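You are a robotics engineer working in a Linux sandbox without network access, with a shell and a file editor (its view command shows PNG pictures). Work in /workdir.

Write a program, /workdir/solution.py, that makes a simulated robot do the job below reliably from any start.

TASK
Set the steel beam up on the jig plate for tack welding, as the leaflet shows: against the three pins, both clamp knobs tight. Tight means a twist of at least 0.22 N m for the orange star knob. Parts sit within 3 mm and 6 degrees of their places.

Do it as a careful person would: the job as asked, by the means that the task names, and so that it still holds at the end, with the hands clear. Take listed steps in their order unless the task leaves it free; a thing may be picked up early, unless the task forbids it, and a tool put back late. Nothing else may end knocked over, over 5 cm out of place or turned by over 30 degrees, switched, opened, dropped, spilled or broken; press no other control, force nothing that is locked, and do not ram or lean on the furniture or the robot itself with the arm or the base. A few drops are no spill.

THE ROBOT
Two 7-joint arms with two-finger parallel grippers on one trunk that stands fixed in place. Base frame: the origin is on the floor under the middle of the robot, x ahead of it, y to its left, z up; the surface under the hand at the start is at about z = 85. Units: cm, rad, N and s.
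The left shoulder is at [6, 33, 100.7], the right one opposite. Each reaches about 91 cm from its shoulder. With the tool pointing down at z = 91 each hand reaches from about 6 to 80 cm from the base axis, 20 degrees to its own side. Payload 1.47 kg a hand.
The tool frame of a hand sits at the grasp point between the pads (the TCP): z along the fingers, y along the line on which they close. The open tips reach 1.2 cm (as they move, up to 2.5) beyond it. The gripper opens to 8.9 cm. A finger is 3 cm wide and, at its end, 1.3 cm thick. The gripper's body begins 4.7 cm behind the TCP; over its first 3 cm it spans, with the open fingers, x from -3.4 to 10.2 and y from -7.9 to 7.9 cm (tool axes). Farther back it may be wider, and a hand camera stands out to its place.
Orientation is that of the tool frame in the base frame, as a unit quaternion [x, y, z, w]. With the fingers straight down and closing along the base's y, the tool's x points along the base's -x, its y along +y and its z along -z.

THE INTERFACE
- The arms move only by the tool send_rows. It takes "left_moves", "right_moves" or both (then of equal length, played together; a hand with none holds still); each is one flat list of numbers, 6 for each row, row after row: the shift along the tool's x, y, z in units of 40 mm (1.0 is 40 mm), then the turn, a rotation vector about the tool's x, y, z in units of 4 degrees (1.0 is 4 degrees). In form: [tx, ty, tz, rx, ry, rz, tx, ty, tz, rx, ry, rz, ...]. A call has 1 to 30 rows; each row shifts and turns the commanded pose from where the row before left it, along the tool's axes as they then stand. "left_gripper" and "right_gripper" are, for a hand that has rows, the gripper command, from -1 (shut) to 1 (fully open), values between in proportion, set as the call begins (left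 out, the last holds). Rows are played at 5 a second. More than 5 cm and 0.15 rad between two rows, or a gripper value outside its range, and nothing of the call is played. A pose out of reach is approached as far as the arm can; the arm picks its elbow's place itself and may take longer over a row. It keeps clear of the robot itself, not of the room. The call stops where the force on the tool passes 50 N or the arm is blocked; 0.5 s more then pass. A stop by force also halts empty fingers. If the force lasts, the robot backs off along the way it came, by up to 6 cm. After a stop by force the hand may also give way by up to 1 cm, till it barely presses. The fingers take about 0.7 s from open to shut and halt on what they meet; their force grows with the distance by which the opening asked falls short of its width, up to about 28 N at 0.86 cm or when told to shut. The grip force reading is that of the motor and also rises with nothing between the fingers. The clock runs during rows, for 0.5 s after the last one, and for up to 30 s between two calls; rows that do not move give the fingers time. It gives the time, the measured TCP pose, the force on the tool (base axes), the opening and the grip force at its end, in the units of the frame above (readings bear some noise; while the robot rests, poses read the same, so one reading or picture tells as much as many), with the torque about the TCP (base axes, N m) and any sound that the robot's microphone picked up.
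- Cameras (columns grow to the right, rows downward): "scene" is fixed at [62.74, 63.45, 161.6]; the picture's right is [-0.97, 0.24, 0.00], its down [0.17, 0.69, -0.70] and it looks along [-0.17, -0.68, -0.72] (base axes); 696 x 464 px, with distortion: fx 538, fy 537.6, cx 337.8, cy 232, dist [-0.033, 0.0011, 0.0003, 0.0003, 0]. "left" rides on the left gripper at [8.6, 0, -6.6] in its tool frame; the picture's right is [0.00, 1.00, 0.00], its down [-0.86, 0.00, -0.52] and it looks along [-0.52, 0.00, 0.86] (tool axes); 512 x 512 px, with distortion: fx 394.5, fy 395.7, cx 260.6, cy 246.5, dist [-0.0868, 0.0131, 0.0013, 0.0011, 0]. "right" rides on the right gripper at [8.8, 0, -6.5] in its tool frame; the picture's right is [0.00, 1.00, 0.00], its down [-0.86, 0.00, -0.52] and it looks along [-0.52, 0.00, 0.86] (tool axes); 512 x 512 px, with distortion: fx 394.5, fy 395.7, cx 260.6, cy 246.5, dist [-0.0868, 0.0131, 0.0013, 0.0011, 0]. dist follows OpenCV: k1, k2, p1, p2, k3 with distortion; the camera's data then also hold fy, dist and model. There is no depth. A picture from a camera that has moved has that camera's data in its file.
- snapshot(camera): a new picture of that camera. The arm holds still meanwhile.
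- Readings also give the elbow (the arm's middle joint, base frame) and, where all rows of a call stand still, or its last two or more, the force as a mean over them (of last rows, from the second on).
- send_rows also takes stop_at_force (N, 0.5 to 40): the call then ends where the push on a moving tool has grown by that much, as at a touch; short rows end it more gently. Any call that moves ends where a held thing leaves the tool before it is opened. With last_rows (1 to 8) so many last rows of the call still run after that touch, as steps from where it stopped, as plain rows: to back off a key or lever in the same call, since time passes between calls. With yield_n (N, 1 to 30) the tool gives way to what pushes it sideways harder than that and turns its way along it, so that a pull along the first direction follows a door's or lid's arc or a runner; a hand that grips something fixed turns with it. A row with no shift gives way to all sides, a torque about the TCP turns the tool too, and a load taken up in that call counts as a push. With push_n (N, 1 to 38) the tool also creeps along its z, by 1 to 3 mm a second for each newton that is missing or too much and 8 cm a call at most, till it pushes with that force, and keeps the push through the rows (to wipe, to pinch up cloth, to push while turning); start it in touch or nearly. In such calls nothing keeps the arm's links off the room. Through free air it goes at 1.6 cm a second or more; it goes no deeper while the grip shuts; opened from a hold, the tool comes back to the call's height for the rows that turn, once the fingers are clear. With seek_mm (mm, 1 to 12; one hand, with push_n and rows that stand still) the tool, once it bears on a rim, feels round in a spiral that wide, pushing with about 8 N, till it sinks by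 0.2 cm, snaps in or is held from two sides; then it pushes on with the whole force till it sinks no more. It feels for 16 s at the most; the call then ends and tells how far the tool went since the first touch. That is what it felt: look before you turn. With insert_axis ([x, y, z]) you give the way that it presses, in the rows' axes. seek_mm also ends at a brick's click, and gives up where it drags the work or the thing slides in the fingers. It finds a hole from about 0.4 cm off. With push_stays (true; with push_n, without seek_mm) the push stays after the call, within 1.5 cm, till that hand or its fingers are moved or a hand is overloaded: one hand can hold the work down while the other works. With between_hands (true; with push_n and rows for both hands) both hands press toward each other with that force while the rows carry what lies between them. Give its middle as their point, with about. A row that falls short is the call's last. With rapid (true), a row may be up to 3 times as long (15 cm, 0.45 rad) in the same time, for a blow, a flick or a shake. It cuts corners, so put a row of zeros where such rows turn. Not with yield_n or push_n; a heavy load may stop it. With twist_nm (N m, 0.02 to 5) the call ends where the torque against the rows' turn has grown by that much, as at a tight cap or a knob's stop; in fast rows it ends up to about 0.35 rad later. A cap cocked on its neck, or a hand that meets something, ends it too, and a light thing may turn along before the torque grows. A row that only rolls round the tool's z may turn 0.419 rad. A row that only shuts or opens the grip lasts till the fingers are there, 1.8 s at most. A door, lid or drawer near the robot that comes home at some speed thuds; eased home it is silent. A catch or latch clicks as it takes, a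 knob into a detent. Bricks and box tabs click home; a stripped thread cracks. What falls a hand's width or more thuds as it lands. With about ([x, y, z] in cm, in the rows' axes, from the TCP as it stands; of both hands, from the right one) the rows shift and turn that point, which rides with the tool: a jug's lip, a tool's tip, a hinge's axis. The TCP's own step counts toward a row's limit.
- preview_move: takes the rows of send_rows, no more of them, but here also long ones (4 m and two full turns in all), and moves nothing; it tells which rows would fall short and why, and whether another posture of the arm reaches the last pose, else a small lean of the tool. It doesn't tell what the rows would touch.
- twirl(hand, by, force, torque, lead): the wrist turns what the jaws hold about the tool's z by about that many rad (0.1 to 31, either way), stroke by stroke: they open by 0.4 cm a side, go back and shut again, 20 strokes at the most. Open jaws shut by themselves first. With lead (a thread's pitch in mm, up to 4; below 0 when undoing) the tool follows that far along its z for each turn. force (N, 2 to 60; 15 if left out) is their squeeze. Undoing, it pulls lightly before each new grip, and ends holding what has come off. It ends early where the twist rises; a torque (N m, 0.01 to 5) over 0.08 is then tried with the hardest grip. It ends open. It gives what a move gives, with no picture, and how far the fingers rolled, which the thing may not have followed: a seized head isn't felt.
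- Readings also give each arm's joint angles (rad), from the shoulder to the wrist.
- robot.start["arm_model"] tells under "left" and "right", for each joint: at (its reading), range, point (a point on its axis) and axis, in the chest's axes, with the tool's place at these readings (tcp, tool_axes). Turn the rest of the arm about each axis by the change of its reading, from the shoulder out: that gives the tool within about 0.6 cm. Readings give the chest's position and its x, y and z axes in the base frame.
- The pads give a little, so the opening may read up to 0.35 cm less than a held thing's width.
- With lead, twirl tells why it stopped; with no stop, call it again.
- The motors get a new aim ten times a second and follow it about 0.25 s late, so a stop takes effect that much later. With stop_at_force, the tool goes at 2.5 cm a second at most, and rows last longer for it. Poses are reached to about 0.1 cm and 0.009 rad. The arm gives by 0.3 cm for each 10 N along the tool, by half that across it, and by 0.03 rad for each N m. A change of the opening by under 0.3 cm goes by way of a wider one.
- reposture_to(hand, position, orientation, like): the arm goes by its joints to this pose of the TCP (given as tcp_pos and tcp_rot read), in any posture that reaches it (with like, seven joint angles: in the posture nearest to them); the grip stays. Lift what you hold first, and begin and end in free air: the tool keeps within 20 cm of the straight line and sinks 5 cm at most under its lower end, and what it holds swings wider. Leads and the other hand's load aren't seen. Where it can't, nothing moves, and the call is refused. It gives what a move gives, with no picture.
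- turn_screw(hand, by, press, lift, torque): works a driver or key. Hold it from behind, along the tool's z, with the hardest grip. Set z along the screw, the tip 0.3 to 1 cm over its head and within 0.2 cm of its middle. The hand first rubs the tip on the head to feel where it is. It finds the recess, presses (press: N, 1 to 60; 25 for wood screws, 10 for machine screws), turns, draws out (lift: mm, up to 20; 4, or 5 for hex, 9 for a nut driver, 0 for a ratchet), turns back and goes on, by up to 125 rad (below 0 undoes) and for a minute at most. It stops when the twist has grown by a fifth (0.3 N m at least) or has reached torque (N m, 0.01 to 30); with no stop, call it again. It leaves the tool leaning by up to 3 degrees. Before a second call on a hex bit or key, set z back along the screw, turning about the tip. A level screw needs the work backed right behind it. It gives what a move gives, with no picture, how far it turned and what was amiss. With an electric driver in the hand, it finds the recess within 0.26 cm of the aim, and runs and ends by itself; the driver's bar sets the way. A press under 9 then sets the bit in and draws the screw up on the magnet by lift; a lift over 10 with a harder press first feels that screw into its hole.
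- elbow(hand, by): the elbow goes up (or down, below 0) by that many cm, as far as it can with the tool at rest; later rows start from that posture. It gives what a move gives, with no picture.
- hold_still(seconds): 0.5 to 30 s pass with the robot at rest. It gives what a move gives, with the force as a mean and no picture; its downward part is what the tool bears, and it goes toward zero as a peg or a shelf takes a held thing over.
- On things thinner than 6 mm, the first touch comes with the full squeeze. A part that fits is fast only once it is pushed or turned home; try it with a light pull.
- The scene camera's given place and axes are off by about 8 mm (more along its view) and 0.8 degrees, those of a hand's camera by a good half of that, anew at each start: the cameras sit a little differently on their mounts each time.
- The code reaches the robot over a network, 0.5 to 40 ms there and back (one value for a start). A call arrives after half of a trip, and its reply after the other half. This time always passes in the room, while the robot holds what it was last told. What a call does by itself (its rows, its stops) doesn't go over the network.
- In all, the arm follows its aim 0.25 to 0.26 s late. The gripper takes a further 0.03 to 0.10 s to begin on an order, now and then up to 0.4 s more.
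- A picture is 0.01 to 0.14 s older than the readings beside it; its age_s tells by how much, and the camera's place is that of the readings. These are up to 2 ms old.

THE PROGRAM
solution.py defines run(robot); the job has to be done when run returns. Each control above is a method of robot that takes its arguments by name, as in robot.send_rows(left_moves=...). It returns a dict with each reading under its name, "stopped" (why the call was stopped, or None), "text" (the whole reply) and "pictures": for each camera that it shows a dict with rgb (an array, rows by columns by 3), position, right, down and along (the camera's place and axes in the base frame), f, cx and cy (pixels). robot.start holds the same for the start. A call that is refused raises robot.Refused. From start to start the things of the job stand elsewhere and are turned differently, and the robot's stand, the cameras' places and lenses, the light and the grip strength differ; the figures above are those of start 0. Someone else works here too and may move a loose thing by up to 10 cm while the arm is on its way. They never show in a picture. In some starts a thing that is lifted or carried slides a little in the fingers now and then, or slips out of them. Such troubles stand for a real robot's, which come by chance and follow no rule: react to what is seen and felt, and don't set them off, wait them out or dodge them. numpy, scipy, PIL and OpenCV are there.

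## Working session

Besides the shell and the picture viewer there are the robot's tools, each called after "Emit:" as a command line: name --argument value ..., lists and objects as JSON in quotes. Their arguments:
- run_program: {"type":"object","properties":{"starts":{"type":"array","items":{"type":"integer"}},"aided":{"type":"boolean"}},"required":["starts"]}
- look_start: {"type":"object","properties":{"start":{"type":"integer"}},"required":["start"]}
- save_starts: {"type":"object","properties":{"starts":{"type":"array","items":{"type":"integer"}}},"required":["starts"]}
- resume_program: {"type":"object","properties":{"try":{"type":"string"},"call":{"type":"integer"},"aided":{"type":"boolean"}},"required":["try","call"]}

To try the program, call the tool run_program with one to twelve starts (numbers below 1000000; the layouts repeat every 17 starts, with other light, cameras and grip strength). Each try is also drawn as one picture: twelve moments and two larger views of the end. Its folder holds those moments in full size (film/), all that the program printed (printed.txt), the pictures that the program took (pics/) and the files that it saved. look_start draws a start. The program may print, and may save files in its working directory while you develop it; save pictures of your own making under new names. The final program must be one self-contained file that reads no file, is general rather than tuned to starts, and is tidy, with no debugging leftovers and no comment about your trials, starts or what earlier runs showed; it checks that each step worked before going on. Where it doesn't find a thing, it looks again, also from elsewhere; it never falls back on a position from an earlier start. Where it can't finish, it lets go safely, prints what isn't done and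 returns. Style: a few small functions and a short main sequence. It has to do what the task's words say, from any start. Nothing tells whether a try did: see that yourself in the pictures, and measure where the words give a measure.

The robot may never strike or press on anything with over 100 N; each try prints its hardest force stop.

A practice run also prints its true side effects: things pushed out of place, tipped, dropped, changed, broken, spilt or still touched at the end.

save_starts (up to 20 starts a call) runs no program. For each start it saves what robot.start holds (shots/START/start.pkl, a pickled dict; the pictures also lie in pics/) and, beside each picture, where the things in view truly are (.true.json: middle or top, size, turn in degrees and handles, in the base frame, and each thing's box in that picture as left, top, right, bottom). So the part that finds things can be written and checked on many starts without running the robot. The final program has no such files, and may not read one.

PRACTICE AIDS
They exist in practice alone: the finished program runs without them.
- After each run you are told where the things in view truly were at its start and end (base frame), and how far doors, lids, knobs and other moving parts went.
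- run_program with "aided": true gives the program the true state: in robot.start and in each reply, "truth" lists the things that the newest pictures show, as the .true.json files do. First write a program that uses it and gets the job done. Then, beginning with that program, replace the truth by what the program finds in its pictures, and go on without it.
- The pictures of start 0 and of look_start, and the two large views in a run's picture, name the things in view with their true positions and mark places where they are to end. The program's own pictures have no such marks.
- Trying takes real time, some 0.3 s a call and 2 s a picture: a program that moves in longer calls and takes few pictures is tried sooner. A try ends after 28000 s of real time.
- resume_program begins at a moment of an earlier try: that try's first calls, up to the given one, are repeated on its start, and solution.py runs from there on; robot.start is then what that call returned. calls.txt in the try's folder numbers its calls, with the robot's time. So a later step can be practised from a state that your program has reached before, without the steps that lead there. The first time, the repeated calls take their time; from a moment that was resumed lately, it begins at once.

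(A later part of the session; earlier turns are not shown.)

```bash
cd /workdir/dev; cat src/f_* src/g_*
```

```text
# ---------------------------------------------------------------- how to get a part into the hand

PLAY = 1.2  # how much wider than a part the fingers open


@dataclass
class Handling:
    """How a kind of part is held, laid down and set in."""
    width: float
    yaws: tuple
    pinches: list  # from above, each as a cost, a point between the pads and the fingertips' least height
    pitches: tuple
    others: list  # from any side, each as a width, the axis along which the fingers close and a point
    rests: list  # the tilts in which it lies still
    entries: tuple  # the heights above its seat at which it must be in line
    slack: float = 0.2  # from how far above its seat it sinks in by itself
    short: float = 0.0  # how far above its seat the fingers must let go
    sways: tuple = (0,)  # how far it can lean in its holder


def pinches_along(axis, width, xs=(0,), ys=(0,), zs=(0,)):
    return [(width, axis, point) for point in grid(xs, ys, zs)]


PITCHES = (0, 7, 14, 20, 26, 32, -7, -14, -20)
UPRIGHT = np.eye(4)
HANDLING = {
    PIN: Handling(2.46, (0,), [(0, 0, 0, 1.8, 0.6)], PITCHES,
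                  pinches_along("y", 2.46, zs=[1.5]) + pinches_along("z", 4.4, ys=(-0.5, 0.5), zs=[0.8]),
                  [UPRIGHT, turn(y=90)], entries=(1.4,), slack=0.6),
    POST: Handling(2.3, (0,), [(0, 0, 0, 1.2, 0.3), (1, 0, 0, 1.4, 0.9)], PITCHES,
                   pinches_along("y", 2.3, zs=[1.0]) + pinches_along("z", 4.15, ys=(-0.5, 0.5), zs=[0.68]),
                   [UPRIGHT, turn(y=90)], entries=(1.4,), slack=0.6),
    WIDE: Handling(5.6, (0,), [(abs(x), x, 0, 0.3, 0.06) for x in (0, -1.5, 1.5)], (0, 7, -7, 14, -14),
                   pinches_along("y", 5.6, (-3, 0, 3), zs=[0.3]) + pinches_along("z", 0.6, (-3, 0, 3), [1.5], [0.3]),
                   [UPRIGHT], entries=(0.3,)),
    WEB: Handling(0.6, (0,), [(abs(x), x, 0, 3.5, 1.8) for x in (0, -1.5, 1.5)], (0, 14, -14, 26, -26),
                  pinches_along("z", 5.45, (-2.85, 2.85), zs=[2.22]) + pinches_along("z", 4.95, zs=[2.47])
                  + pinches_along("y", 0.6, (-3, 0, 3), zs=(1.2, 3.3)),
                  [turn(x=90), turn(x=-90)], entries=(0.5,), sways=(0, 5, -5, 9, -9, 12, -12)),
    GUSSET: Handling(0.6, (90,), [(0, 0, 0, 3.9, 3.3)], PITCHES + (38, 44, 50),
                     pinches_along("y", 5.4, zs=[0.5]) + pinches_along("z", 4.4, zs=[2.2])
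                     + pinches_along("x", 0.6, zs=[3.3]) + pinches_along("x", 0.6, ys=(-1.4, 1.4), zs=[1.2]),
                     [turn(y=90), turn(y=-90)], entries=(4.5, 2.3), short=1.35),
    STRAP: Handling(2.16, (90, -90), [(0, 0, -0.9, 0.5, -0.5), (1, 0, -0.9, 0.5, 0.1), (1.5, 0, 0.6, 0.5, -0.5)],
                    PITCHES + (38, 44),
                    pinches_along("x", 2.16, ys=(-4.8, -0.9), zs=[0.5]) + pinches_along("z", 1.0, ys=(-4.8, -0.9), zs=[0.5]),
                    [turn(x=8.3), turn(x=180), turn(y=90), turn(y=-90)], entries=(1.6,), slack=0.45),
    KNOB: Handling(3.35, (0,), [(0, 0, 0, 2.0, 0.5)], PITCHES,
                   pinches_along("y", 3.35, zs=[1.9]) + pinches_along("x", 3.45, zs=[1.9]),
                   [UPRIGHT, turn(x=53), turn(x=90)], entries=(0.7,)),
    NARROW: Handling(2.78, (0,), [(abs(x), x, 0, 0.3, -0.5) for x in (0, -1.5, 1.5)] + [(1, 0, 0, 0.3, 0.06)], (0, 7, -7, 14, -14),
                     pinches_along("y", 2.78, (-4, 0, 4), zs=[0.3]) + pinches_along("z", 0.6, (-4, 0, 4), zs=[0.3]),
                     [UPRIGHT], entries=(0.5,)),
}


def holds_from_above(handling):
    for (cost, *point, low), yaw, pitch in itertools.product(handling.pinches, handling.yaws, handling.pitches):
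        a = np.radians(pitch)
        depth = (point[2] - low - 1.55 * abs(np.sin(a))) / np.cos(a) - tip_depth(handling.width)
        yield Hold(handling.width, shift(*point) @ turn(z=yaw) @ DOWN @ turn(y=pitch) @ shift(z=depth), cost, True)


def holds_from_any_side(shape):
    closing = {"x": turn(z=90), "y": UPRIGHT, "z": turn(x=90)}
    for (width, axis, point), pitch, side, (cost, past) in itertools.product(
            HANDLING[shape].others, range(0, 360, 15), (0, 180), ((1, 0.9), (1.5, 0.24), (3, -0.12))):
        tool = shift(*point) @ closing[axis] @ turn(y=pitch) @ turn(z=side) @ shift(z=past - tip_depth(width))
        pads = carry(tool, grid(np.arange(-1.5, 1.6, 0.3), [width / 2 - 0.25, 0.25 - width / 2], [tip_depth(width) - 0.45]))
        if (depth_outside(pads, shape.solids).reshape(-1, 2).min(0).max() < 0
                and depth_outside(carry(inv(tool), shape.cloud), open_hand(width).solids).min() > 0.3):
            yield Hold(width, tool, cost + 0.2 * norm(point - shape.centre), shape in (PIN, POST, KNOB) and axis != "z")


@functools.cache
def holds_for(shape):
    """All the distinct ways in which the hand can hold a kind of part."""
    holds, known = [], set()
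    for hold in (*holds_from_above(HANDLING[shape]), *holds_from_any_side(shape)):
        if tuple(hold.tool.round(3).flat) not in known:
            known.update(tuple(tool.round(3).flat) for tool in shape.symmetries @ hold.tool)
            holds.append(hold)
    return holds


@functools.cache
def open_hand(width):
    """The hand, opened for a part of some width, and as far forward as its fingers come when they shut."""
    return Thing(hand_shape(width + PLAY), shift(z=tip_depth(width) - tip_depth(width + PLAY)))


def stances(arm, relief, poses, holds, rise):
    """What it costs an arm to hold a part and to lift it, for each of some poses and each hold."""
    tools = poses[:, None] @ np.array([hold.tool for hold in holds])
    lean, roll = np.degrees(np.arccos(-tools[..., 2, 2].clip(-1, 1))), arm.roll(tools)
    spare = np.minimum(arm.spare_reach(tools), arm.spare_reach(raised(tools, rise)))
    costs = (lean / 20 + 4 * abs(tools[..., 2, 1]) + 0.5 * (2 - spare).clip(0) + (abs(roll - 180) - 130).clip(0) / 30
             + abs(roll - arm.roll(arm.pose)) / 400 + [hold.cost for hold in holds])
    costs[(lean > 65) | (abs(tools[..., 2, 1]) > 0.75) | (spare < 0.4) | (abs(roll - 180) > 169 - lean / 2)] = np.inf
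    widths = np.array([hold.width for hold in holds])
    for width in set(widths):
        hand = open_hand(width)
        for points, margin, penalty in ((hand.corners, 0, np.inf),
                                        (hand.cloud, 0, np.inf), (hand.cloud, 0.2, 2), (hand.cloud, 0.6, 1.5)):
            tried = (costs < np.inf) & (widths == width)
            costs[tried] += np.where(relief.depths(carry(tools[tried], points), margin).max(1) > 0, penalty, 0)
    return costs


def best_way_round(arm, relief, shape, pose, hold, rise):
    """The pose, turned as the shape's symmetry allows, at which the arm has the hold best; with its cost."""
    costs = stances(arm, relief, pose @ shape.symmetries, [hold], rise)[:, 0]
    return costs.min(), pose @ shape.symmetries[costs.argmin()]


def sixths(costs):
    """From stances 15 degrees apart: by how many sixths of a turn, up to four, the hand can go clockwise from each."""
    free = np.cumprod([np.roll(costs < np.inf, n, 0) for n in range(17)], 0).sum(0)
    return (free - 1).clip(0) // 4


def seat_stances(arm, relief, shape, seat, holds, lenient=False):
    """The ways round in which a part can go on its seat, and what it costs to set it in so with each hold."""
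    handling = HANDLING[shape]
    poses = seat @ (PIN if shape is KNOB else shape).symmetries
    low, high = (handling.short + 0.3,) * 2 if lenient else (handling.short, handling.entries[0] + 0.4)
    costs = stances(arm, relief, raised(poses, low), holds, high - low)
    if shape is KNOB:
        costs += np.array([np.inf, 0.6, 0.3, 0.1, 0])[sixths(costs)] + [8 * (hold.tool[2, 2] > -0.998) for hold in holds]
    return poses, costs


def free_spots(bench, relief, shape, rests, count):
    """Poses in which a part can lie on the board with room round it.

    A long part may lie on the rails; a short one keeps off the holders' holes and the board's rim.
    """
    board, spots, long = bench.board.pose, [], shape.radius > 8
    holes = Relief(Thing(s, board @ holder) for s in (PIN, POST, WEB, GUSSET) for holder in HOLDERS[s] if shape.radius < 4)
    low, high = ((-17, -15.5), (17, 15.5)) if long else ((-15, -10), (15, 13.5))
    for _ in range(200 * count):
        pose = shift(*bench.dice.uniform(-14, 14, 2)) @ turn(z=15 * bench.dice.integers(24)) @ rests[len(spots) % len(rests)]
        corners = carry(pose, shape.corners)
        if ((corners[:, :2] > low) & (corners[:, :2] < high)).all():
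            pose = board @ raised(pose, -corners[:, 2].min())
            cloud = carry(pose, np.vstack([shape.cloud, (shape.cloud + shape.centre) / 2]))
            if max(relief.depths(cloud, 0.8).max(), holes.depths(cloud).max()) < (0.95 if long else 0.05):
                spots.append(raised(pose, relief.depths(cloud).max()))
        if len(spots) == count:
            break
    return spots


@dataclass
class Handover:
    """The left hand's hold, and the poses of the part at which it can take it from the right, the best first."""
    hold: Hold
    poses: np.ndarray


@functools.cache
def poses_in_the_air():
    poses = np.tile(np.eye(4), (4000, 1, 1))
    poses[:, :3, :3] = Rotation.random(len(poses), 0).as_matrix()
    return poses


def meetings(bench, shape, holds):
    """Poses of a part over the board at which the two hands can have these holds on it, with the least cost."""
    poses = shift(*carry(bench.board.pose, (-2, -4, 19))) @ poses_in_the_air() @ shift(*-shape.centre)
    costs = 0
    for arm, hold in zip(bench.arms, holds):
        tools = poses @ hold.tool
        awry = np.degrees(np.arccos(tools[:, :3, 2] @ unit(np.array([0.3, -0.6 * arm.outward, -0.75]))))
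        swing = abs(arm.roll(tools) - 180)
        costs = costs + (awry / 40) ** 2 + (swing / 120) ** 2 + 100 * ((awry > 65) | (swing > 130) | (arm.spare_reach(tools) < 2))
    order = np.argsort(costs)[:6]
    return costs[order[0]], poses[order]


def best_handover(bench, shape, giving, takings):
    """The cheapest handover from a hold of the right hand to one of some holds of the left, with its cost."""
    best, giver = (np.inf, None), open_hand(giving.width)
    for (cost, hold), symmetry in itertools.product(takings, shape.symmetries):
        taking, taker = Hold(hold.width, symmetry @ hold.tool), open_hand(hold.width)
        if cost < best[0] and angle(taking.tool[:3, 2], giving.tool[:3, 2]) > 60:
            room = gap(Thing(giver.shape, giving.tool @ giver.pose), Thing(taker.shape, taking.tool @ taker.pose))
            if room > 0.4:
                effort, poses = meetings(bench, shape, (taking, giving))
                if effort < 100:
                    best = min(best, (cost + effort + 2 * max(0, 1.2 - room), Handover(taking, poses)), key=lambda b: b[0])
    return best


def straddle(part, relief, tool, band):
    """Centres the hand across the top band of a part and lowers it as far as it can go.

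    Gives the pose, the width between the pads and how deep the part is between them.
    """
    local = carry(inv(tool), part.cloud)
    local = local[abs(local[:, 0]) < 1.5]
    across = local[local[:, 2] < local[:, 2].min() + band, 1]
    width = round(float(np.clip(np.ptp(across), 0.6, 7.6)), 1)
    tool = tool @ shift(y=(across.min() + across.max()) / 2)
    tool = raised(tool, relief.depths(carry(tool, open_hand(width).cloud), 0.2).max() + 0.08)
    x, y, z = carry(inv(tool), part.cloud).T
    return tool, width, (tip_depth(width) - z[(abs(x) < 1.5) & (abs(y) < (width + PLAY) / 2)]).max(initial=0)


def rough_hold(bench, part):
    """The arm and the pinch from above that get the most of an awkwardly lying part between the pads."""
    relief, options = bench.relief(), []
    points = np.vstack([part.centre, part.cloud[::len(part.cloud) // 10]])
    for arm, point in itertools.product(bench.arms, points):
        above = arm.within_reach(arm.join(np.r_[point + 4 * UP, 0, 0, 180]))
        for band in (9, 1.5):
            pinches = [straddle(part, relief, moved(above, -4 * UP) @ turn(z=spin), band) for spin in range(-150, 151, 15)]
            narrowest = min(width for _, width, _ in pinches)
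            options += [(0.6 * width - 0.5 * narrowest - min(depth, 2) + 0.15 * norm(point - part.centre)
                         + angle(tool[:3, 2], -UP) / 20 + 0.3 * bench.failures * bench.dice.random(),
                         arm, Hold(width, inv(part.pose) @ tool, rough=True))
                        for tool, width, depth in pinches if depth > 0.3 and arm.spare_reach(tool) > 0.4]
    if not options:
        raise Trouble(f"there is no way to get hold of the {part.shape.name}")
    note('rough', [(c, a.side, h.width, a.split(part.pose @ h.tool)) for c, a, h in [min(options, key=lambda option: option[0])]])  #dbg
    return min(options, key=lambda option: option[0])[1:]


def plan_move(bench, part, seat):
    """The first move on the cheapest way to a hold of the left hand in which a part can be set on its seat.

    Gives the arm, its hold, the part's pose as it is taken, and what follows: nothing, a handover, or a spot to lay it on.
    """
    shape, handling, holds, relief = part.shape, HANDLING[part.shape], holds_for(part.shape), bench.relief(part)
    doubt = bench.failures * bench.dice.random((2, len(holds)))

    def table(poses, rise):
        return doubt + [[stances(arm, relief, p @ shape.symmetries, holds, rise).min(0) for arm in bench.arms] for p in poses]

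    sways = handling.sways if part.pose[2, 2] > 0.999 else (0,)
    starts = [part.pose @ about((0, 0, 0.2), turn(x=sway)) for sway in sways]
    now = table(starts, 1.7) + np.abs(sways)[:, None, None] / 6
    onward, then = np.full(doubt.shape, np.inf), np.full(doubt.shape, None)
    onward[0] = np.where([hold.final for hold in holds], seat_stances(bench.left, relief, shape, seat, holds)[1].min(0), np.inf)
    if (now + onward).min() == np.inf and now.min() < np.inf:
        spots = free_spots(bench, relief, shape, handling.rests, 48)
        there = table(spots, 1) if spots else now[:1] + np.inf
        if shape.folds in (1, 2):
            takings = sorted(((c + 6, h) for c, h in zip(onward[0], holds) if c < np.inf), key=lambda t: t[0])[:10]
            for i in np.flatnonzero(np.minimum(now.min(0), there.min(0))[1] < 7):
                onward[1, i], then[1, i] = best_handover(bench, shape, holds[i], takings)
        for _ in range(3):
            via = there + (there + onward).min((1, 2), keepdims=True) + 3
            for i, j in np.argwhere(via.min(0) < onward):
                onward[i, j], then[i, j] = via[:, i, j].min(), spots[via[:, i, j].argmin()]
    if (now + onward).min() == np.inf:
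        return *rough_hold(bench, part), part.pose, None
    start, i, j = np.unravel_index((now + onward).argmin(), now.shape)
    taken = best_way_round(bench.arms[i], relief, shape, starts[start], holds[j], 1.7)[1]
    note('plan', shape.name, bench.arms[i].side, (now + onward).min(), 'width', holds[j].width, 'final' * holds[j].final, bench.arms[i].split(taken @ holds[j].tool), type(then[i, j]).__name__)  #dbg
    return bench.arms[i], holds[j], taken, then[i, j]
# ---------------------------------------------------------------- taking, passing on and laying down

IN_HAND = np.array([0.3, 0.03, 0.3, 0.003, 0.05, 0.005])


def clear_of(part, tool, width, height):
    """The pose, drawn upward along the pads till the fingertips are that high above a part."""
    way = unit(UP - tool[2, 1] * tool[:3, 1])
    tips = carry(tool, open_hand(width).corners)[:, 2].min()
    return moved(tool, way * (part.corners[:, 2].max() + height - tips) / way[2])


def close_on(arm, part, hold, tool):
    """Moves the open fingers over a part and shuts them."""
    touched = arm.go(tool, 0.6, stop_at_force=8)
    if touched and norm((arm.pose - tool)[:3, 3]) > 0.4 and not hold.rough:
        raise Trouble(f"the fingers met something beside the {part.shape.name}")
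    for _ in range(2):
        if norm(arm.force) < 4 and not touched and norm((arm.pose - tool)[:3, 3]) > 0.12:
            arm.play([tool])
    if touched:
        arm.slide(0.15 * UP)
    off = inv(tool) @ arm.pose
    arm.set_opening(0)
    note('gripped', off[:3, 3], arm.opening, arm.force, bool(touched))  #dbg
    if arm.opening < 0.25 or (abs(arm.opening - hold.width) > 0.4 and not hold.rough):
        raise Trouble(f"the fingers did not close on the {part.shape.name}")
    width = round(min(arm.opening, 7.6), 1) if hold.rough else hold.width
    arm.load, arm.hold = part, Hold(width, hold.tool @ shift(off[0, 3], 0, off[2, 3]), rough=hold.rough)


def grasp(bench, arm, part, hold, taken):
    """Grips a part; the left hand takes a last look at it first."""
    tool = inv(part.pose) @ taken @ hold.tool
    bench.travel(arm, clear_of(part, part.pose @ tool, hold.width, 3), hold.width + PLAY)
    if arm is bench.left:
        view, before = arm.look(), part.centre
        found = follow(bench, [part], [view], RESTING * 0.1, 0) or follow(bench, [part], [view], RESTING, 20)
        note('take', part.shape.name, part.centre - before, bench.score([part], [view]))  #dbg
        show(view, bench.things)  #dbg
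        if not found:
            raise Trouble(f"the {part.shape.name} is not where it was")
        if norm(part.centre - before) > 0.2:
            arm.go(clear_of(part, part.pose @ tool, hold.width, 1.5), 2)
    close_on(arm, part, hold, part.pose @ tool)


def take(bench, arm, part, hold, taken):
    """Grips a part and draws it out of its holder, or up from where it lies."""
    grasp(bench, arm, part, hold, taken)
    if arm.slide(2 * (taken[:3, 2] if taken[2, 2] > 0.95 else UP), 0.5, stop_at_force=25):
        raise Trouble(f"the {part.shape.name} does not come free")


def let_go(arm):
    """Opens the fingers and lifts them off the part."""
    part, arm.load = arm.load, None
    arm.set_opening(arm.hold.width + PLAY)
    arm.go(clear_of(part, arm.pose, arm.hold.width, 1.5), 1.5)


def slides(view, part, pads, others):
    """The likeliest poses to which a part may have slid and swung between the pads."""
    offsets, found = grid(np.arange(-1.2, 1.3, 0.1), [0], np.arange(-1, 1.9, 0.1)) @ pads[:3, :3].T, []
    for pitch in range(-48, 49, 4):
        swung = Thing(part.shape, pads @ turn(y=pitch) @ inv(pads) @ part.pose)
        points, _, normals = view.trace(swung, others)
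        if len(points) > 8:
            scores = view.edge_score(view.project(carry(swung.pose, points) + offsets[:, None]), normals)
            found.append((scores.max(), moved(swung.pose, offsets[scores.argmax()])))
    return [pose for _, pose in sorted(found, key=lambda f: -f[0])[:10]]


def check_load(bench, arm, view):
    """Measures how the part sits in the fingers; tells whether it has slid far."""
    part, pads = arm.load, arm.pose @ shift(z=1.5)
    others = [t for t in bench.things if t is not part]

    def fitted(pose, handicap):
        seen = Thing(part.shape, pose)
        align([seen], [view], others, IN_HAND, frame=pads, capture=0 if handicap else 6)
        return agreement([seen], [view], others) - handicap, seen

    fits = [fitted(part.pose, 0)]
    if fits[0][0] < 0.55:
        fits += [fitted(pose, 0.1) for pose in slides(view, part, pads, others)]
    score, seen = max(fits, key=lambda f: f[0])
    change = norm(view.project(seen.corners) - view.project(part.corners), axis=1)[view.shows(part.corners)].mean()
    note('load', (inv(arm.pose) @ (seen.pose - part.pose))[:3, 3], np.degrees(rotvec(inv(arm.pose) @ seen.pose @ arm.hold.tool)), 'px', change, bench.score([part], [view]), score)  #dbg
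    show(view, bench.things)  #dbg
    if change < 4 or score < 0.35:
        return False
    far = norm(seen.corners - part.corners, axis=1).max() > 0.7
    part.pose, arm.hold = seen.pose, Hold(arm.hold.width, inv(seen.pose) @ arm.pose)
    return far


def lower(arm, pose, beyond=0.5):
    """Lowers the load till it bears on something; tells how far above a pose that is."""
    stopped = arm.slide((pose[2, 3] - arm.load.pose[2, 3] - beyond) * UP, 0.2, stop_at_force=7)
    note('lower', arm.load.pose[:3, 3] - pose[:3, 3], arm.force, bool(stopped))  #dbg
    return arm.load.pose[2, 3] - pose[2, 3]


def lay_down(bench, arm, spot):
    """Lays the load on a spot, gently."""
    part = arm.load
    spot = best_way_round(arm, bench.relief(part), part.shape, spot, arm.hold, 1)[1]
    note('lay down', carry(inv(bench.board.pose), spot[:3, 3]), arm.split(spot @ arm.hold.tool))  #dbg
    bench.travel(arm, raised(spot, arm.hold.room + 0.8) @ arm.hold.tool)
    if arm is bench.left and not arm.hold.rough:
        check_load(bench, arm, arm.look())
    if not arm.go(raised(spot, 1) @ arm.hold.tool, 0.5, stop_at_force=7):
        lower(arm, spot, 4)
    let_go(arm)
    part.pose = shift(*(part.pose - spot)[:2, 3]) @ spot


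def put_away(bench, arm):
    """Lays the load anywhere on the board, as flat as the hold allows."""
    shape, relief, as_it_is = arm.load.shape, bench.relief(arm.load), [shift(*-arm.load.pose[:3, 3]) @ arm.load.pose]
    for rests, lift in ((HANDLING[shape].rests, 0), (as_it_is, 0.2), (as_it_is, 2))[arm.hold.rough:]:
        spots = [raised(spot, lift) for spot in free_spots(bench, relief, shape, rests, 30)]
        costs = [best_way_round(arm, relief, shape, spot, arm.hold, 1)[0] for spot in spots]
        if min(costs, default=np.inf) < np.inf:
            return lay_down(bench, arm, spots[np.argmin(costs)])
    arm.slide(-15 * UP, 0.5, stop_at_force=7)
    return let_go(arm)


def hand_over(bench, handover):
    """The right hand holds its load out over the board, and the left takes it."""
    left, right = bench.arms
    part, hold = right.load, handover.hold
    bench.travel(right, handover.poses[0] @ right.hold.tool)
    note('handover', right.split(right.pose), left.split(part.pose @ hold.tool))  #dbg
    bench.travel(left, part.pose @ hold.tool @ shift(z=-9), hold.width + PLAY)
    show(left.look(), bench.things)  #dbg
    left.go(part.pose @ hold.tool @ shift(z=-5), 2)
    close_on(left, part, hold, part.pose @ hold.tool)
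    right.load = None
    right.set_opening(right.hold.width + PLAY)
    right.go(right.pose @ shift(z=-12), 2)
    bench.park(right)


def fetch(bench, part, seat):
    """Gets a part into the left hand, held so that it can be set on its seat."""
    for _ in range(6):
        arm, hold, taken, then = plan_move(bench, part, seat)
        if arm is bench.right:
            bench.park(bench.left)
        take(bench, arm, part, hold, taken)
        if hold.rough:
            put_away(bench, arm)
        elif then is None:
            return
        elif isinstance(then, Handover):
            return hand_over(bench, then)
        else:
            lay_down(bench, arm, then)
        if arm is bench.right:
            bench.park(arm)
        if examine(bench, part) < LIKELY:
            break
    raise Trouble(f"the {part.shape.name} does not lie as it should")
```

```bash
cd /workdir/dev; cat src/h_* src/i_*; cat devtail.py force.py
```

```text
# ---------------------------------------------------------------- drawing the plate within reach

HOOK = 2.4  # the fingers' opening round a stud
MOST_PULLS = 7


@functools.cache
def needed_tools(step):
    """The tool poses in the plate's frame of which one must be in reach for a step."""
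    poses, lean = raised(step.place, HANDLING[step.shape].entries[0] + 0.4) @ step.shape.symmetries, 1 if step.shape is KNOB else 27
    tools = np.concatenate([poses @ hold.tool for hold in holds_from_above(HANDLING[step.shape])])
    return tools[-tools[:, 2, 2] > np.cos(np.radians(lean))]


def shortfall(arm, plates, wanted):
    """For poses of the plate, by how much the tool poses that the job needs lack some spare reach, in all."""
    return sum((wanted - arm.spare_reach(plates[..., None, :, :] @ needed_tools(step)).max(-1)).clip(0)
               for step in STEPS if step.shape not in (PIN, POST))


def pulled(plate, stud, pull):
    """Where the plate gets to when a stud is pulled along; friction spread over its face resists its turning."""
    for _ in range(3):
        at = carry(plate, (*stud, 0))
        lever = at - plate[:3, 3]
        spin = np.cross(lever, pull / 3)[2] / (10 ** 2 + lever @ lever)
        plate = moved(about(at, twist([0, 0, 0, 0, 0, spin])) @ plate, pull / 3)
    return plate


def plate_margins(bench, plates):
    """How much room the plate has beyond the needed toward the board, the other things near it and the bench's edge."""
    rim = carry(shift(z=-0.5), edge_points([rectangle((-12.5, 12.5), (-10, 10), 0)], 1.5)[0])
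    points = carry(plates, rim).reshape(-1, 3)
    top, leaflet = bench.scenery
    near = [t for t in (bench.board, leaflet, *bench.loose()) if t.corners[:, 2].min() < plates[0, 2, 3] - 1.6]
    margins = [depth_outside(points, t.solids).reshape(len(plates), -1).min(1) - 0.8 for t in near]
    overhang = top.shape.corners[:, 1].min() - carry(inv(top.pose) @ plates, rim)[..., 1].min(1)
    return np.array(margins + [1.2 - overhang])


def plan_pull(bench):
    """The first of the few pulls on the studs that best bring the work within the left arm's reach."""
    arm, allowed = bench.left, plate_margins(bench, bench.plate.pose[None]).clip(max=0)

    def drawbacks(plates):
        margins = plate_margins(bench, plates)
        return 4 * shortfall(arm, plates, 1.2) + 0.4 * (2.8 - margins[0]).clip(0) + 100 * (margins < allowed).any(0)

    pulls = [(stud, length * way) for stud in STUDS for length in (1.5, 3, 5) for way in circle(1, 0, sides=18)]
    front, best = [(0.0, bench.plate.pose, None)], (drawbacks(bench.plate.pose[None])[0], None)
    for _ in range(min(4, MOST_PULLS - bench.pulls)):
        tries = [(cost + 1.5 + 0.15 * norm(pull), pulled(plate, stud, pull), first or (stud, pull))
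                 for cost, plate, first in front for stud, pull in pulls
                 if max(norm((carry(plate, (*stud, 0)) + s * pull - arm.shoulder)[:2]) for s in (0, 1)) < 80]
        if not tries:
            break
        plates = np.array([t[1] for t in tries])
        costs = np.array([t[0] for t in tries]) + drawbacks(plates)
        order = np.argsort(costs)
        _, distinct = np.unique(plates[order][:, :2, [0, 3]].dot(np.diag([12, 1])).round(), axis=0, return_index=True)
        front = [tries[i] for i in order[np.sort(distinct)[:14]] if costs[i] < 100]
        if costs[order[0]] < best[0]:
            best = (costs[order[0]], tries[order[0]][2])
    return best[1]


def over_stud(arm, stud, pull):
    """The pose of the hand round the top of a stud, with a pad toward the pull and leaning as far as the whole pull needs."""
    tools = [shift(*stud) @ turn(z=np.degrees(np.arctan2(pull[1], pull[0])) + side) @ DOWN @ shift(z=1 - tip_depth(HOOK))
             for side in (90, -90)]
    tool = min(tools, key=lambda t: abs(arm.roll(t) - 180) + 0.2 * abs(arm.roll(t) - arm.roll(arm.pose)))
    for offset in (3 * UP, pull + unit(pull)):
        tool = moved(arm.within_reach(moved(tool, offset), stud + offset), -offset)
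    return tool


def pull_stud(bench, stud, pull):
    """Puts the fingers over a stud and draws it along with one pad, making up for what the arm gives."""
    arm, way, bench.pulls = bench.left, unit(pull), bench.pulls + 1
    tool = over_stud(arm, carry(bench.plate.pose, (*stud, STUD_TOP - 1.2)), pull)
    bench.travel(arm, raised(tool, 4), HOOK)
    if not arm.go(tool, 0.6, stop_at_force=8):
        start, sent = arm.pose, 0
        for _ in range(3):
            left_to_go = (pull + 1.1 * way - (arm.pose - start)[:3, 3]) * [1, 1, 0]
            if norm(left_to_go) < 0.4 or arm.slide(left_to_go, 0.5):
                break
            sent += left_to_go
        note('pulled', arm.force, (arm.pose - start)[:3, 3], arm.split(arm.pose))  #dbg
        arm.slide((arm.pose - start)[:3, 3] - sent - 0.8 * way if norm(arm.force) > 15 else -0.8 * way, 0.6)
    arm.go(raised(arm.pose, 5), 2)
# ---------------------------------------------------------------- setting the parts in

OFF_THE_PINS = np.array([0.4, -0.4, 0])
LEAD = 0.125  # of the studs' thread, per turn
TIGHT = 0.35  # N m


def follow_jig(bench, view):
    """Corrects the places of the plate and of the beam on it from a new view."""
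    if not follow(bench, [bench.plate] + bench.fitted(PIN, POST, STRAP, KNOB), [view], RESTING * 0.1, 0):
        raise Trouble("the jig plate is not where it was")
    beam = bench.fitted(WIDE, *ON_BEAM)
    if beam and not follow(bench, beam, [view], RESTING * 0.1, 0):
        follow(bench, beam, [view], RESTING, 40)


def line_up(arm, pose):
    """Comes down on a pose in short steps, each of which takes out what the arm's friction left over."""
    for height in (0.85, 0.55, 0.3, 0.2, 0.15):
        tool = arm.within_reach(raised(pose, height) @ arm.hold.tool)
        touched = arm.play(arm.way(arm.pose, tool, 0.5) if arm.pose[2, 3] - tool[2, 3] > 1 else [tool], stop_at_force=7)
        if touched or (height < 0.6 and norm((arm.load.pose - pose)[:2, 3]) < 0.06):
            break
    note('lined up', arm.load.pose[:3, 3] - pose[:3, 3], np.degrees(rotvec(arm.load.pose @ inv(pose))), bool(touched))  #dbg
    return not touched


def bring(bench, step):
    """Carries the load over its seat and lines it up just short of going in; gives the seat, turned as the load is."""
    arm, entries = bench.left, HANDLING[step.shape].entries
    for _ in range(3):
        poses, costs = seat_stances(arm, bench.relief(arm.load), step.shape, bench.seat(step), [arm.hold], lenient=True)
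        if costs.min() == np.inf:
            raise Trouble(f"the {step.shape.name} cannot be set in as it is held")
        way_round = shift(*OFF_THE_PINS * (step.shape is WIDE)) @ inv(bench.seat(step)) @ poses[costs.argmin()]
        bench.travel(arm, raised(bench.seat(step) @ way_round, entries[0] + 1.3) @ arm.hold.tool)
        view = arm.look()
        follow_jig(bench, view)
        if not check_load(bench, arm, view):
            break
    seat = bench.seat(step) @ way_round
    all(line_up(arm, raised(seat, entry)) for entry in entries)
    return seat


def push_down(arm, **seek):
    arm.play([arm.pose] * (3 if seek else 8), push_n=10, insert_axis=(-arm.pose[2, :3]).tolist(), **seek)
    note('push', seek, arm.load.pose[:3, 3], arm.force)  #dbg


def goes_in(arm, seat):
    """Lowers the load into its seat, pushing and feeling for the way in if need be.

    Over the beam, which would be dragged along, it feels by lifting and coming down a little aside.
    """
    handling, start = HANDLING[arm.load.shape], arm.pose
    goal, loose = raised(seat, handling.short + 0.5 * bool(handling.short)), arm.load.shape in ON_BEAM
    if lower(arm, goal) < handling.slack:
        return True
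    push_down(arm, **{} if loose else {"seek_mm": 4})
    for offset in np.vstack([circle(r, 0.2, sides=4) for r in (0.16, 0.32)]) if loose else ():
        if lower(arm, goal) < handling.slack:
            return True
        arm.slide(0.4 * UP)
        arm.go(moved(start, seat[:3, :3] @ offset), 0.3, stop_at_force=7)
    return lower(arm, goal) < handling.slack


def insert(bench, step):
    arm = bench.left
    for _ in range(2):
        if goes_in(arm, bring(bench, step)):
            return
        arm.go(raised(arm.pose, HANDLING[step.shape].entries[0] + 0.5), 0.5, stop_at_force=25)
    raise Trouble(f"the {step.shape.name} does not go in")


def slide_to_pins(bench):
    """Slides the beam, by the held part, against the two side pins and then against the end pin."""
    arm, plate = bench.left, bench.plate.pose
    arm.slide(0.1 * UP)
    for direction in ((0, 1, 0), (-1, 0, 0)):
        way = plate[:3, :3] @ direction
        left_to_go = ((plate @ BEAM)[:3, 3] - arm.load.pose[:3, 3]) @ way
        stopped = arm.slide(way * (max(left_to_go, 0) + 0.5), 0.1, stop_at_force=10)
        note('slide', (inv(plate) @ arm.load.pose)[:3, 3], arm.force, bool(stopped))  #dbg


def beam_is_home(bench):
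    return mismatch(WIDE, bench.fitted(WIDE)[0].pose, bench.plate.pose @ BEAM) < 0.2


def push_beam_home(bench):
    """Takes the beam by its web, turns it square and slides it back against the pins."""
    arm, web, hold = bench.left, bench.fitted(WEB)[0], holds_for(WEB)[0]
    grasp(bench, arm, web, hold, best_way_round(arm, bench.relief(web), WEB, web.pose, hold, 0)[1])
    square = min(bench.plate.pose @ shift(*OFF_THE_PINS) @ BEAM @ WEB.symmetries, key=lambda p: norm(p - web.pose))
    arm.go(raised(square, web.pose[2, 3] - square[2, 3]) @ arm.hold.tool, 0.3, stop_at_force=20)
    slide_to_pins(bench)
    let_go(arm)
    for part in bench.fitted(WIDE, *ON_BEAM):
        part.pose = bench.plate.pose @ part.step.place


def twirl_down(arm):
    """Runs the held knob down its stud with the wrist alone; tells whether it got tight."""
    for _ in range(5):
        reply = arm.read(arm.robot.twirl(hand=arm.side, by=31, force=25, torque=TIGHT, lead=10 * LEAD))
        if "torque asked for" in (reply["stopped"] or ""):
            return True
    return False


def wind_down(bench, stud):
    """Runs the held knob down its stud by strokes of a leaning hand; tells whether two in a row found it tight."""
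    arm, knob, stops = bench.left, bench.left.load, 0
    first = shift(*stud[:2], knob.pose[2, 3]) @ turn(z=heading(knob.pose))
    span = 60 * max(1, sixths(stances(arm, bench.relief(knob), first @ PIN.symmetries, [arm.hold], 0))[0, 0])
    for _ in range(10 * 360 // span):
        start = arm.pose
        stopped = arm.play([about(stud, turn(z=-span * share)) @ start for share in eased(span / 6)],
                           twist_nm=TIGHT, push_n=4, insert_axis=(-start[2, :3]).tolist())
        went = (heading(start @ inv(arm.pose)) + 20) % 360 - 20
        note('stroke', went, arm.load.pose[:3, 3] - stud, arm.force, arm.torque, arm.opening, (stopped or '')[:60])  #dbg
        stops = stops + 1 if stopped and (went < 15 or not stops) else 0
        if stops == 2:
            return True
        arm.set_opening(arm.hold.width + PLAY)
        first = raised(first, max(-LEAD * went / 360, stud[2] - first[2, 3]))
        arm.play([first @ turn(z=-went * (1 - share)) @ arm.hold.tool for share in eased(went / 7.5)])
        arm.play([first @ arm.hold.tool])
        arm.set_opening(0)
    return False


def tighten(bench, step):
    """Screws the held knob tight, and lets go of it."""
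    arm = bench.left
    try:
        if not (twirl_down(arm) if angle(arm.pose[:3, 2], -UP) < 4 else wind_down(bench, bench.seat(step)[:3, 3])):
            raise Trouble("the star knob does not get tight")
    finally:
        let_go(arm)


def set_in(bench, step):
    """Sets the held part into its place, and lets go of it."""
    arm = bench.left
    if step.shape in (WIDE, KNOB):
        lower(arm, bring(bench, step))
    else:
        insert(bench, step)
    if step.shape in (WIDE, WEB):
        slide_to_pins(bench)
    tighten(bench, step) if step.shape is KNOB else let_go(arm)


def sits(bench, part, seat, views):
    """Tells whether some views show a part on its seat, and notes its pose if so."""
    guesses = [seat @ turn(z=a) for a in range(0, 60, 5)] if part.shape is KNOB else [seat]
    others = [t for t in bench.things if t is not part]
    seen = max((Thing(part.shape, guess) for guess in guesses), key=lambda guess: agreement([guess], views, others))
    align([seen], views, others, LOOSE * 0.2)
    off, score = inv(seat) @ seen.pose, agreement([seen], views, others)
    note('confirm', part.shape.name, off[:3, 3], np.degrees(rotvec(off)), score)  #dbg
    show(views[0], others + [seen])  #dbg
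    if score < 0.42 or norm(off[:3, 3]) > 0.3 or angle(off[:3, 2], UP) > 6:
        return False
    part.pose = seat @ turn(z=heading(off) * (part.shape in (KNOB, STRAP)))
    return True


def confirm(bench, part, step):
    """Checks that a part sits in its place: from where the hand is, and from two sides if that leaves doubt."""
    view = bench.left.look()
    follow_jig(bench, view)
    if not sits(bench, part, bench.seat(step), [view]):
        if not sits(bench, part, bench.seat(step), bench.views_of(part.centre, 17 + part.shape.radius, (110, 250))):
            raise Trouble(f"the {part.shape.name} does not sit in its place")
    part.step = step


def retighten(bench, knob, step):
    """Grips a knob that stands on its stud, and tightens it."""
    arm, holds = bench.left, list(holds_from_above(HANDLING[KNOB]))
    poses, costs = (table[::4] for table in seat_stances(arm, bench.relief(knob), KNOB, knob.pose, holds))
    i, j = np.unravel_index(costs.argmin(), costs.shape)
    if costs[i, j] == np.inf:
        raise Trouble("the star knob is out of reach")
    grasp(bench, arm, knob, holds[j], poses[i])
    tighten(bench, step)


def fit(bench, step):
    """Does one step of the leaflet."""
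    if step.shape is NARROW:
        relocate_jig(bench)
    seat = bench.seat(step)
    part = bench.at_work = min((p for p in bench.loose() if p.shape is step.shape), key=lambda p: norm((p.pose - seat)[:3, 3]))
    off = inv(seat) @ part.pose
    if step.shape is KNOB and norm(off[:2, 3]) < 0.3 and off[2, 3] < 1 and angle(off[:3, 2], UP) < 8:
        retighten(bench, part, step)
    elif mismatch(step.shape, seat, part.pose) > 0.3 or bench.failures > 2:
        fetch(bench, part, seat)
        set_in(bench, step)
    confirm(bench, part, step)


# ---------------------------------------------------------------- the job

def free_hands(bench):
    """Lays down what the hands hold, and opens them."""
    for arm in bench.arms:
        for _ in range(2):
            with contextlib.suppress(Trouble):
                if arm.load and not arm.load.step and arm.opening > 0.25:
                    put_away(bench, arm)
        arm.load = None
        arm.set_opening(min(arm.opening + PLAY, 8.9))


def recover(bench):
    """Frees the hands, and finds the jig, the board and the part that gave trouble anew."""
    free_hands(bench)
    if bench.at_work in bench.loose():
        bench.parts.remove(bench.at_work)
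    bench.park(bench.right)
    relocate_jig(bench)
    relocate_board(bench)


def advance(bench, step):
    """Does what must come before a step, one thing at a time, and then the step."""
    if bench.missing():
        search_bench(bench, (bench.at_work or bench.plate).centre)
    elif shortfall(bench.left, bench.plate.pose, 0.5) and not bench.fitted(POST) and (pull := plan_pull(bench)):
        note('pull', pull, 'expect', pulled(bench.plate.pose, *pull)[:3, 3], heading(pulled(bench.plate.pose, *pull)))  #dbg
        pull_stud(bench, *pull)
        relocate_jig(bench)
    elif bench.fitted(WEB) and not bench.fitted(KNOB) and not beam_is_home(bench):
        relocate_jig(bench)
        note('beam off', (inv(bench.plate.pose @ BEAM) @ bench.fitted(WIDE)[0].pose)[:3, 3], heading(inv(bench.plate.pose) @ bench.fitted(WIDE)[0].pose))  #dbg
        if bench.fitted(WEB) and not beam_is_home(bench):
            push_beam_home(bench)
            relocate_jig(bench)
    else:
        fit(bench, step)


def work_through(bench):
    """Takes the steps in their order, going back to any that has come undone, and recovers from trouble."""
    tries, failures, troubled = collections.Counter(), collections.Counter(), False
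    while bench.to_do():
        step = bench.to_do()[0]
        tries[step], bench.failures = tries[step] + 1, failures[step]
        if tries[step] > 30 or failures[step] > 8:
            raise Trouble(f"the {step.shape.name} could not be set in")
        try:
            recover(bench) if troubled else advance(bench, step)
            troubled = False
        except (Trouble, bench.robot.Refused) as trouble:
            print(f"Trying again: {trouble}.")
            failures[step], troubled = failures[step] + 1, True


def check_work(bench):
    """Takes a last look at the jig from two sides."""
    views = relocate(bench, bench.plate, bench.fitted(*HOLDERS), 27)
    follow(bench, bench.fitted(WIDE, *ON_BEAM), views, RESTING * 0.3, 8)
    note('final', [bench.score([part], views) for part in bench.parts], mismatch(WIDE, bench.fitted(WIDE)[0].pose, bench.plate.pose @ BEAM))  #dbg
    if mismatch(WIDE, bench.fitted(WIDE)[0].pose, bench.plate.pose @ BEAM) > 0.3:
        raise Trouble("the beam has moved off the pins")


def prepare(bench):
    """Finds everything, starting afresh after trouble."""
    for _ in range(3):
        try:
            return survey(bench)
        except Trouble as trouble:
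            print(f"Looking again: {trouble}.")
    raise Trouble("the things for the job were not all found")


def run(robot):
    bench = Bench(robot)
    try:
        prepare(bench)
        work_through(bench)
        check_work(bench)
        print("The beam is set up against the pins and both knobs are tight.")
    except (Trouble, robot.Refused) as trouble:
        print(f"Stopped: {trouble}. Not set in: {', '.join(step.shape.name for step in bench.to_do()) or 'nothing'}.")
    with contextlib.suppress(Trouble, robot.Refused):
        free_hands(bench)
        bench.park(bench.left)


# ================= development wrapper =================
import pickle, time, traceback, base64, zlib
np.set_printoptions(precision=2, suppress=True, linewidth=200)
LOG = []
class Spy:
    def __init__(s, robot):
        s._r = robot; s.start = robot.start; s.Refused = robot.Refused; s.calls = 0; s.t = 0; s.t0 = time.time()
    def __getattr__(s, name):
        f = getattr(s._r, name)
        def g(**k):
            if time.time() - s.t0 > CAP: note('PRINT out of real time'); raise SystemExit
            r = f(**k); s.calls += 1; s.t = r.get('time_s', s.t); s.last = r
            side = 'right' if ('right_moves' in k or k.get('hand') == 'right' or k.get('camera') == 'right') else 'left'
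            extra = [l for l in r['text'].split('\n') if not l.split(':')[0].startswith(('left_', 'right_', 'time_s', 'chest', 'left joints allow', 'right joints allow'))]
            if name == 'snapshot': LOG.append('      #%d snapshot %s age %s' % (s.calls, k['camera'], r['pictures'][k['camera']].get('age_s')))
            elif name != 'preview_move':
                LOG.append('      #%d t%.1f %s n%d %s p%s F%s T%s w%.2f J%s e%.0f %s' % (s.calls, s.t, name, len(k.get(side + '_moves', [])) // 6, {a: b for a, b in k.items() if 'moves' not in a and a != 'camera'}, r[side + '_tcp_pos'], r[side + '_force'], r[side + '_wrist_torque'], r[side + '_gripper_width'], np.round(r[side + '_joint angles'], 1).tolist(), r[side + '_elbow'][2], '' if name == 'snapshot' else ' | '.join(extra).replace('the force on the tool changed by as much as was asked; the commanded pose now lies on the row\'s line, as far along as the tool got', 'touch')))
            return r
        return g
SPY = None
def _fmt(x):
    if isinstance(x, (float, np.floating)): return '%.2f' % x
    if isinstance(x, (list, tuple)): return '(' + ' '.join(map(_fmt, x)) + ')'
    return str(x)
def note(*a): LOG.append(' '.join(map(_fmt, a)))
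def show(view, things):
    im = cv2.resize(np.clip(view.colour[..., ::-1], 0, 255).astype(np.uint8), None, fx=2, fy=2, interpolation=cv2.INTER_CUBIC)
    for t in things:
        for p in view.trace(t, things)[1]: cv2.circle(im, tuple(np.rint(((p + .5) * 2 - .5) * 16).astype(int)), 14, (0, 0, 255), -1, cv2.LINE_AA, 4)
    cv2.imwrite('o%03d.jpg' % SPY.calls, im)
    pickle.dump(dict(truth=SPY.last.get('truth'), tool=view.tool, mount=view.mount, things=[(t.shape.name, t.pose, bool(t.step)) for t in things]), open('o%03d.pkl' % SPY.calls, 'wb'))
SHAPES = {s.name: s for s in (PLATE, BOARD, *HOLDERS)}
def save_state(bench, step):
    pack = lambda t: t and (t.shape.name, t.pose, t.step and STEPS.index(t.step), t.shape.corners)
    d = dict(step=step, calls=SPY.calls, mounts=[bench.left.mount, bench.right.mount], parts=[pack(t) for t in bench.parts], scenery=[pack(t) for t in bench.scenery], **{k: pack(getattr(bench, k)) for k in ('plate', 'board')})
    pickle.dump(d, open('state%02d.pkl' % step, 'wb'))
def load_state(bench, d):
    un = lambda t: t and Thing(SHAPES.get(t[0]) or slab_shape(t[0], t[3]), t[1], None if t[2] is None else STEPS[t[2]])
    bench.left.mount[:], bench.right.mount[:] = d['mounts']; bench.parts = [un(t) for t in d['parts']]
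    for k in ('plate', 'board'): setattr(bench, k, un(d[k]))
    bench.scenery = [un(t) for t in d['scenery']]
_run, _fit, _survey, _print = run, fit, survey, print
def print(*a):
    note('PRINT', *a); _print(*a)
    if sum(l.startswith('PRINT') for l in LOG) > PATIENCE or a[0].startswith('Looking'): raise SystemExit
def fit(bench, step):
    i = STEPS.index(step)
    note('=== step', i, step.shape.name, 'call', SPY.calls, 't', SPY.t, 'cpu', time.process_time())
    if not bench.failures: save_state(bench, i)
    if i >= STOP: raise SystemExit
    return _fit(bench, step)
def survey(bench):
    if STATE: SPY.calls = STATE['calls']; load_state(bench, STATE)
    else: _survey(bench)
def run(robot):
    global SPY
    SPY = Spy(robot); t0 = time.time()
    if STATE: SPY.start = dict(STATE_START, **robot.start)
    try: _run(SPY)
    except SystemExit: pass
    except Exception: note(traceback.format_exc()); _print(traceback.format_exc()[-400:])
    note('end t', SPY.t, 'calls', SPY.calls, 'real', time.time() - t0, 'cpu', time.process_time()); _print(LOG[-1])
    open('log.txt', 'w').write('\n'.join(LOG) + '\n')
# forced drops (development only)
P_DROP = {PIN: .12, POST: .25, WIDE: .7, WEB: .7, GUSSET: .5, STRAP: .5, KNOB: .8, NARROW: .7}
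F = dict(on=True, rows=None, done=set(), rng=None)
_play, _fit2, _survey2, _tighten = Arm.play, fit, survey, tighten
def survey(bench):
    _survey2(bench)
    F['rng'] = np.random.default_rng(int(abs(bench.plate.pose[0, 3]) * 1e6))
    F['on'] = not (norm(bench.plate.pose[:2, 3] - [78, 17.1]) < 1 and SPARE5)
    if F['on']: STEPS.insert(11, STEPS.pop())
def fit(bench, step):
    if F['on'] and step not in F['done']:
        F['done'].add(step)
        F['rows'] = int(F['rng'].integers(3, 26)) if F['rng'].random() < P_DROP[step.shape] else None
    try: return _fit2(bench, step)
    finally: F['rows'] = None
def play(self, poses, opening=None, **options):
    if self.load and F['rows'] is not None and opening is None and options.get('stop_at_force', 25) > 20:
        if len(poses) >= F['rows']:
            n, F['rows'] = F['rows'], None
            _play(self, poses[:max(n, 1)], **options)
            note('FORCED', self.load.shape.name, self.load.centre)
            _play(self, [self.pose], self.hold.width + 0.7)
            return _play(self, [self.pose], 0)
        F['rows'] -= len(poses)
    return _play(self, poses, opening, **options)
Arm.play = play
def tighten(bench, step):
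    if F['on']: note('PRINT test done'); _print('test done'); raise SystemExit
    return _tighten(bench, step)
SPARE5 = True
```

```bash
cd /workdir/dev; ls ../runs | tail -8; for r in 021_start34 021_start35 021_start45; do echo == $r; ./lg $r | grep -E '^(examine|candidates|FORCED|PRINT)' | cut -c1-170; done
```

```text
020_start38
020_start39
020_start42
020_start43
021_start34
021_start35
021_start39
021_start45
== 021_start34
candidates heel post ((0.32 [44.95 -2.75 86.4 ]) (0.30 [43.42  7.53 87.83]))
candidates star knob ((0.67 [38.49 -9.34 88.31]) (0.66 [38.47 -9.32 88.32]))
examine star knob [38.51 -9.4  88.38] tilt 2.78 (0.62 0.56 0.56) True
candidates heel post ((0.79 [67.36 -8.19 87.1 ]) (0.79 [67.34 -8.22 87.09]))
examine heel post [67.4  -8.16 87.09] tilt 0.00 (0.71 0.70 0.70) True
PRINT Trying again: the wide flange slipped from the fingers.
FORCED web [67.73  6.22 93.15]
PRINT Trying again: the web slipped from the fingers.
candidates web ((0.67 [67.83  6.35 87.83]) (0.60 [67.81  6.4  87.94]))
examine web [67.8   6.36 87.82] tilt 90.00 (0.64 0.64 0.65) True
examine web [ 55.45 -12.47  88.22] tilt 90.00 (0.64 0.62 0.62) True
PRINT Trying again: the fingers met something beside the web.
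candidates web ((0.63 [ 43.94 -13.91  88.84]) (0.63 [ 43.94 -13.92  88.83]))
examine web [ 43.95 -13.92  88.88] tilt 96.45 (0.61 0.29 0.29) True
FORCED gusset [ 55.65 -11.73  91.47]
PRINT Trying again: the gusset slipped from the fingers.
candidates gusset ((0.59 [ 55.78 -11.69  89.24]) (0.49 [ 57.09 -22.04  88.06]))
examine gusset [ 55.79 -11.67  89.22] tilt 0.00 (0.46 0.49) True
examine gusset [ 56.78 -22.2   88.06] tilt 109.55 (0.23) True
examine gusset [ 61.52 -20.03  90.06] tilt 0.00 (0.46 0.46) True
examine gusset [ 57.58 -21.75  89.92] tilt 71.93 (0.25) True
candidates gusset ((0.59 [ 55.78 -11.63  89.23]) (0.39 [ 58.57 -20.15  88.8 ]))
examine gusset [ 55.77 -11.67  89.22] tilt 0.00 (0.50 0.48) True
candidates gusset ((0.56 [ 55.83 -11.64  89.15]) (0.48 [50.58 -9.08 90.49]))
examine gusset [ 55.79 -11.67  89.22] tilt 0.00 (0.51 0.49) True
examine gusset [49.58 -9.26 90.34] tilt 86.15 (0.26) True
examine gusset [ 61.31 -17.69  87.58] tilt 85.95 (0.17) True
examine gusset [ 61.33 -18.46  88.09] tilt 115.03 (0.27) True
candidates gusset ((0.73 [ 55.7  -11.53  89.31]) (0.59 [60.52 -4.44 88.78]))
examine gusset [ 55.77 -11.69  89.22] tilt 0.00 (0.51 0.49) True
examine gusset [60.5  -5.1  88.75] tilt 73.69 (0.41) True
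candidates gusset ((0.35 [49.82 -6.19 89.61]) (0.34 [ 49.23 -11.24  89.01]))
candidates gusset ((0.39 [78.64 -1.19 89.55]) (0.38 [74.46 -4.3  87.56]))
candidates gusset ((0.79 [73.65  5.7  91.15]) (0.69 [76.01  7.59 91.  ]))
examine gusset [73.62  4.9  91.13] tilt 74.83 (0.17) True
examine gusset [76.48  7.78 90.33] tilt 71.20 (0.17) True
examine gusset [68.67  5.01 92.83] tilt 74.51 (0.26) True
examine gusset [68.65  3.39 92.44] tilt 118.48 (0.14) True
PRINT Trying again: the heel post slipped from the fingers.
candidates heel post ((0.30 [63.29 18.92 87.71]) (0.28 [62.42 18.6  88.14]))
candidates heel post ((0.38 [68.25  4.67 91.96]) (0.32 [62.53 17.81 86.92]))
candidates heel post ((0.30 [71.49 -7.04 85.97]) (0.28 [68.71 -6.16 89.12]))
candidates heel post ((0.55 [62.8  18.91 88.11]) (0.42 [62.42 18.68 87.85]))
examine heel post [62.74 18.92 88.05] tilt 90.00 (0.57 0.55) True
examine heel post [ 46.38 -17.79  89.09] tilt 0.00 (0.77 0.76 0.76) True
FORCED clamp strap [ 38.38 -16.02  90.69]
PRINT Trying again: the clamp strap slipped from the fingers.
candidates clamp strap ((0.83 [ 38.4  -16.03  88.22]) (0.83 [ 38.4  -16.03  88.22]))
examine clamp strap [ 38.37 -16.01  88.22] tilt 0.00 (0.87 0.85 0.40) True
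FORCED clamp strap [ 37.39 -16.62  90.61]
PRINT Trying again: the clamp strap slipped from the fingers.
PRINT Trying again: the star knob is not where it was.
candidates star knob ((0.73 [38.36 -9.66 88.4 ]) (0.70 [38.37 -9.66 88.34]))
examine star knob [38.31 -9.7  88.37] tilt 4.39 (0.63 0.56 0.56) True
PRINT test done
== 021_start35
candidates star knob ((0.66 [32.55 -2.51 88.39]) (0.65 [32.55 -2.52 88.38]))
examine star knob [32.56 -2.49 88.3 ] tilt 0.00 (0.72 0.73 0.73) True
FORCED gusset [56.48 11.03 93.28]
PRINT Trying again: the gusset slipped from the fingers.
candidates gusset ((0.64 [67.87 -3.86 87.38]) (0.64 [57.89 15.65 85.29]))
examine gusset [67.84 -4.56 87.81] tilt 75.40 (0.27) True
examine gusset [57.88 15.67 85.3 ] tilt 90.00 (0.62 0.65 0.65) True
examine gusset [58.97 -4.99 87.3 ] tilt 90.00 (0.64 0.67 0.67) True
FORCED star knob [70.23 19.14 95.15]
PRINT Trying again: the star knob slipped from the fingers.
candidates star knob ((0.73 [70.22 19.25 91.21]) (0.37 [74.63  3.17 86.03]))
examine star knob [70.27 19.27 91.23] tilt 2.55 (0.73 0.64 0.64) True
examine star knob [55.14 -6.09 89.41] tilt 11.88 (0.39 0.31 0.31) True
PRINT Trying again: the star knob does not lie as it should.
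candidates star knob ((0.72 [55.19 -6.13 88.4 ]) (0.71 [55.19 -6.12 88.41]))
examine star knob [55.17 -6.07 88.3 ] tilt 0.00 (0.65 0.66 0.66) True
PRINT test done
== 021_start45
candidates heel post ((0.36 [48.94  0.5  86.15]) (0.35 [49.16  0.43 86.16]))
candidates star knob ((0.69 [39.48 -7.31 88.25]) (0.68 [39.49 -7.3  88.26]))
examine star knob [39.54 -7.28 88.3 ] tilt 0.00 (0.65 0.64 0.64) True
examine star knob [ 29.4  -10.45  88.3 ] tilt 0.00 (0.68 0.65 0.65) True
candidates heel post ((0.71 [70.92 -2.7  87.07]) (0.69 [70.92 -2.7  87.06]))
examine heel post [70.92 -2.7  87.08] tilt 0.00 (0.79 0.77 0.77) True
FORCED locating pin [68.12 13.78 90.26]
PRINT Trying again: the left hand did not get where it was going.
candidates locating pin ((0.88 [ 36.33 -10.37  89.17]) (0.87 [ 36.33 -10.38  89.17]))
examine locating pin [ 36.32 -10.38  89.13] tilt 1.35 (0.84 0.78 0.78) True
PRINT Trying again: the fingers met something beside the locating pin.
PRINT Trying again: the fingers met something beside the locating pin.
PRINT Trying again: the fingers met something beside the locating pin.
PRINT Trying again: the fingers met something beside the locating pin.
PRINT Trying again: the fingers met something beside the locating pin.
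PRINT Trying again: the fingers met something beside the locating pin.
PRINT Trying again: the fingers met something beside the locating pin.
PRINT Trying again: the fingers met something beside the locating pin.
PRINT Stopped: the locating pin could not be set in. Not set in: locating pin, locating pin, wide flange, web, gusset, gusset, heel post, heel post, clamp strap, clamp st
```

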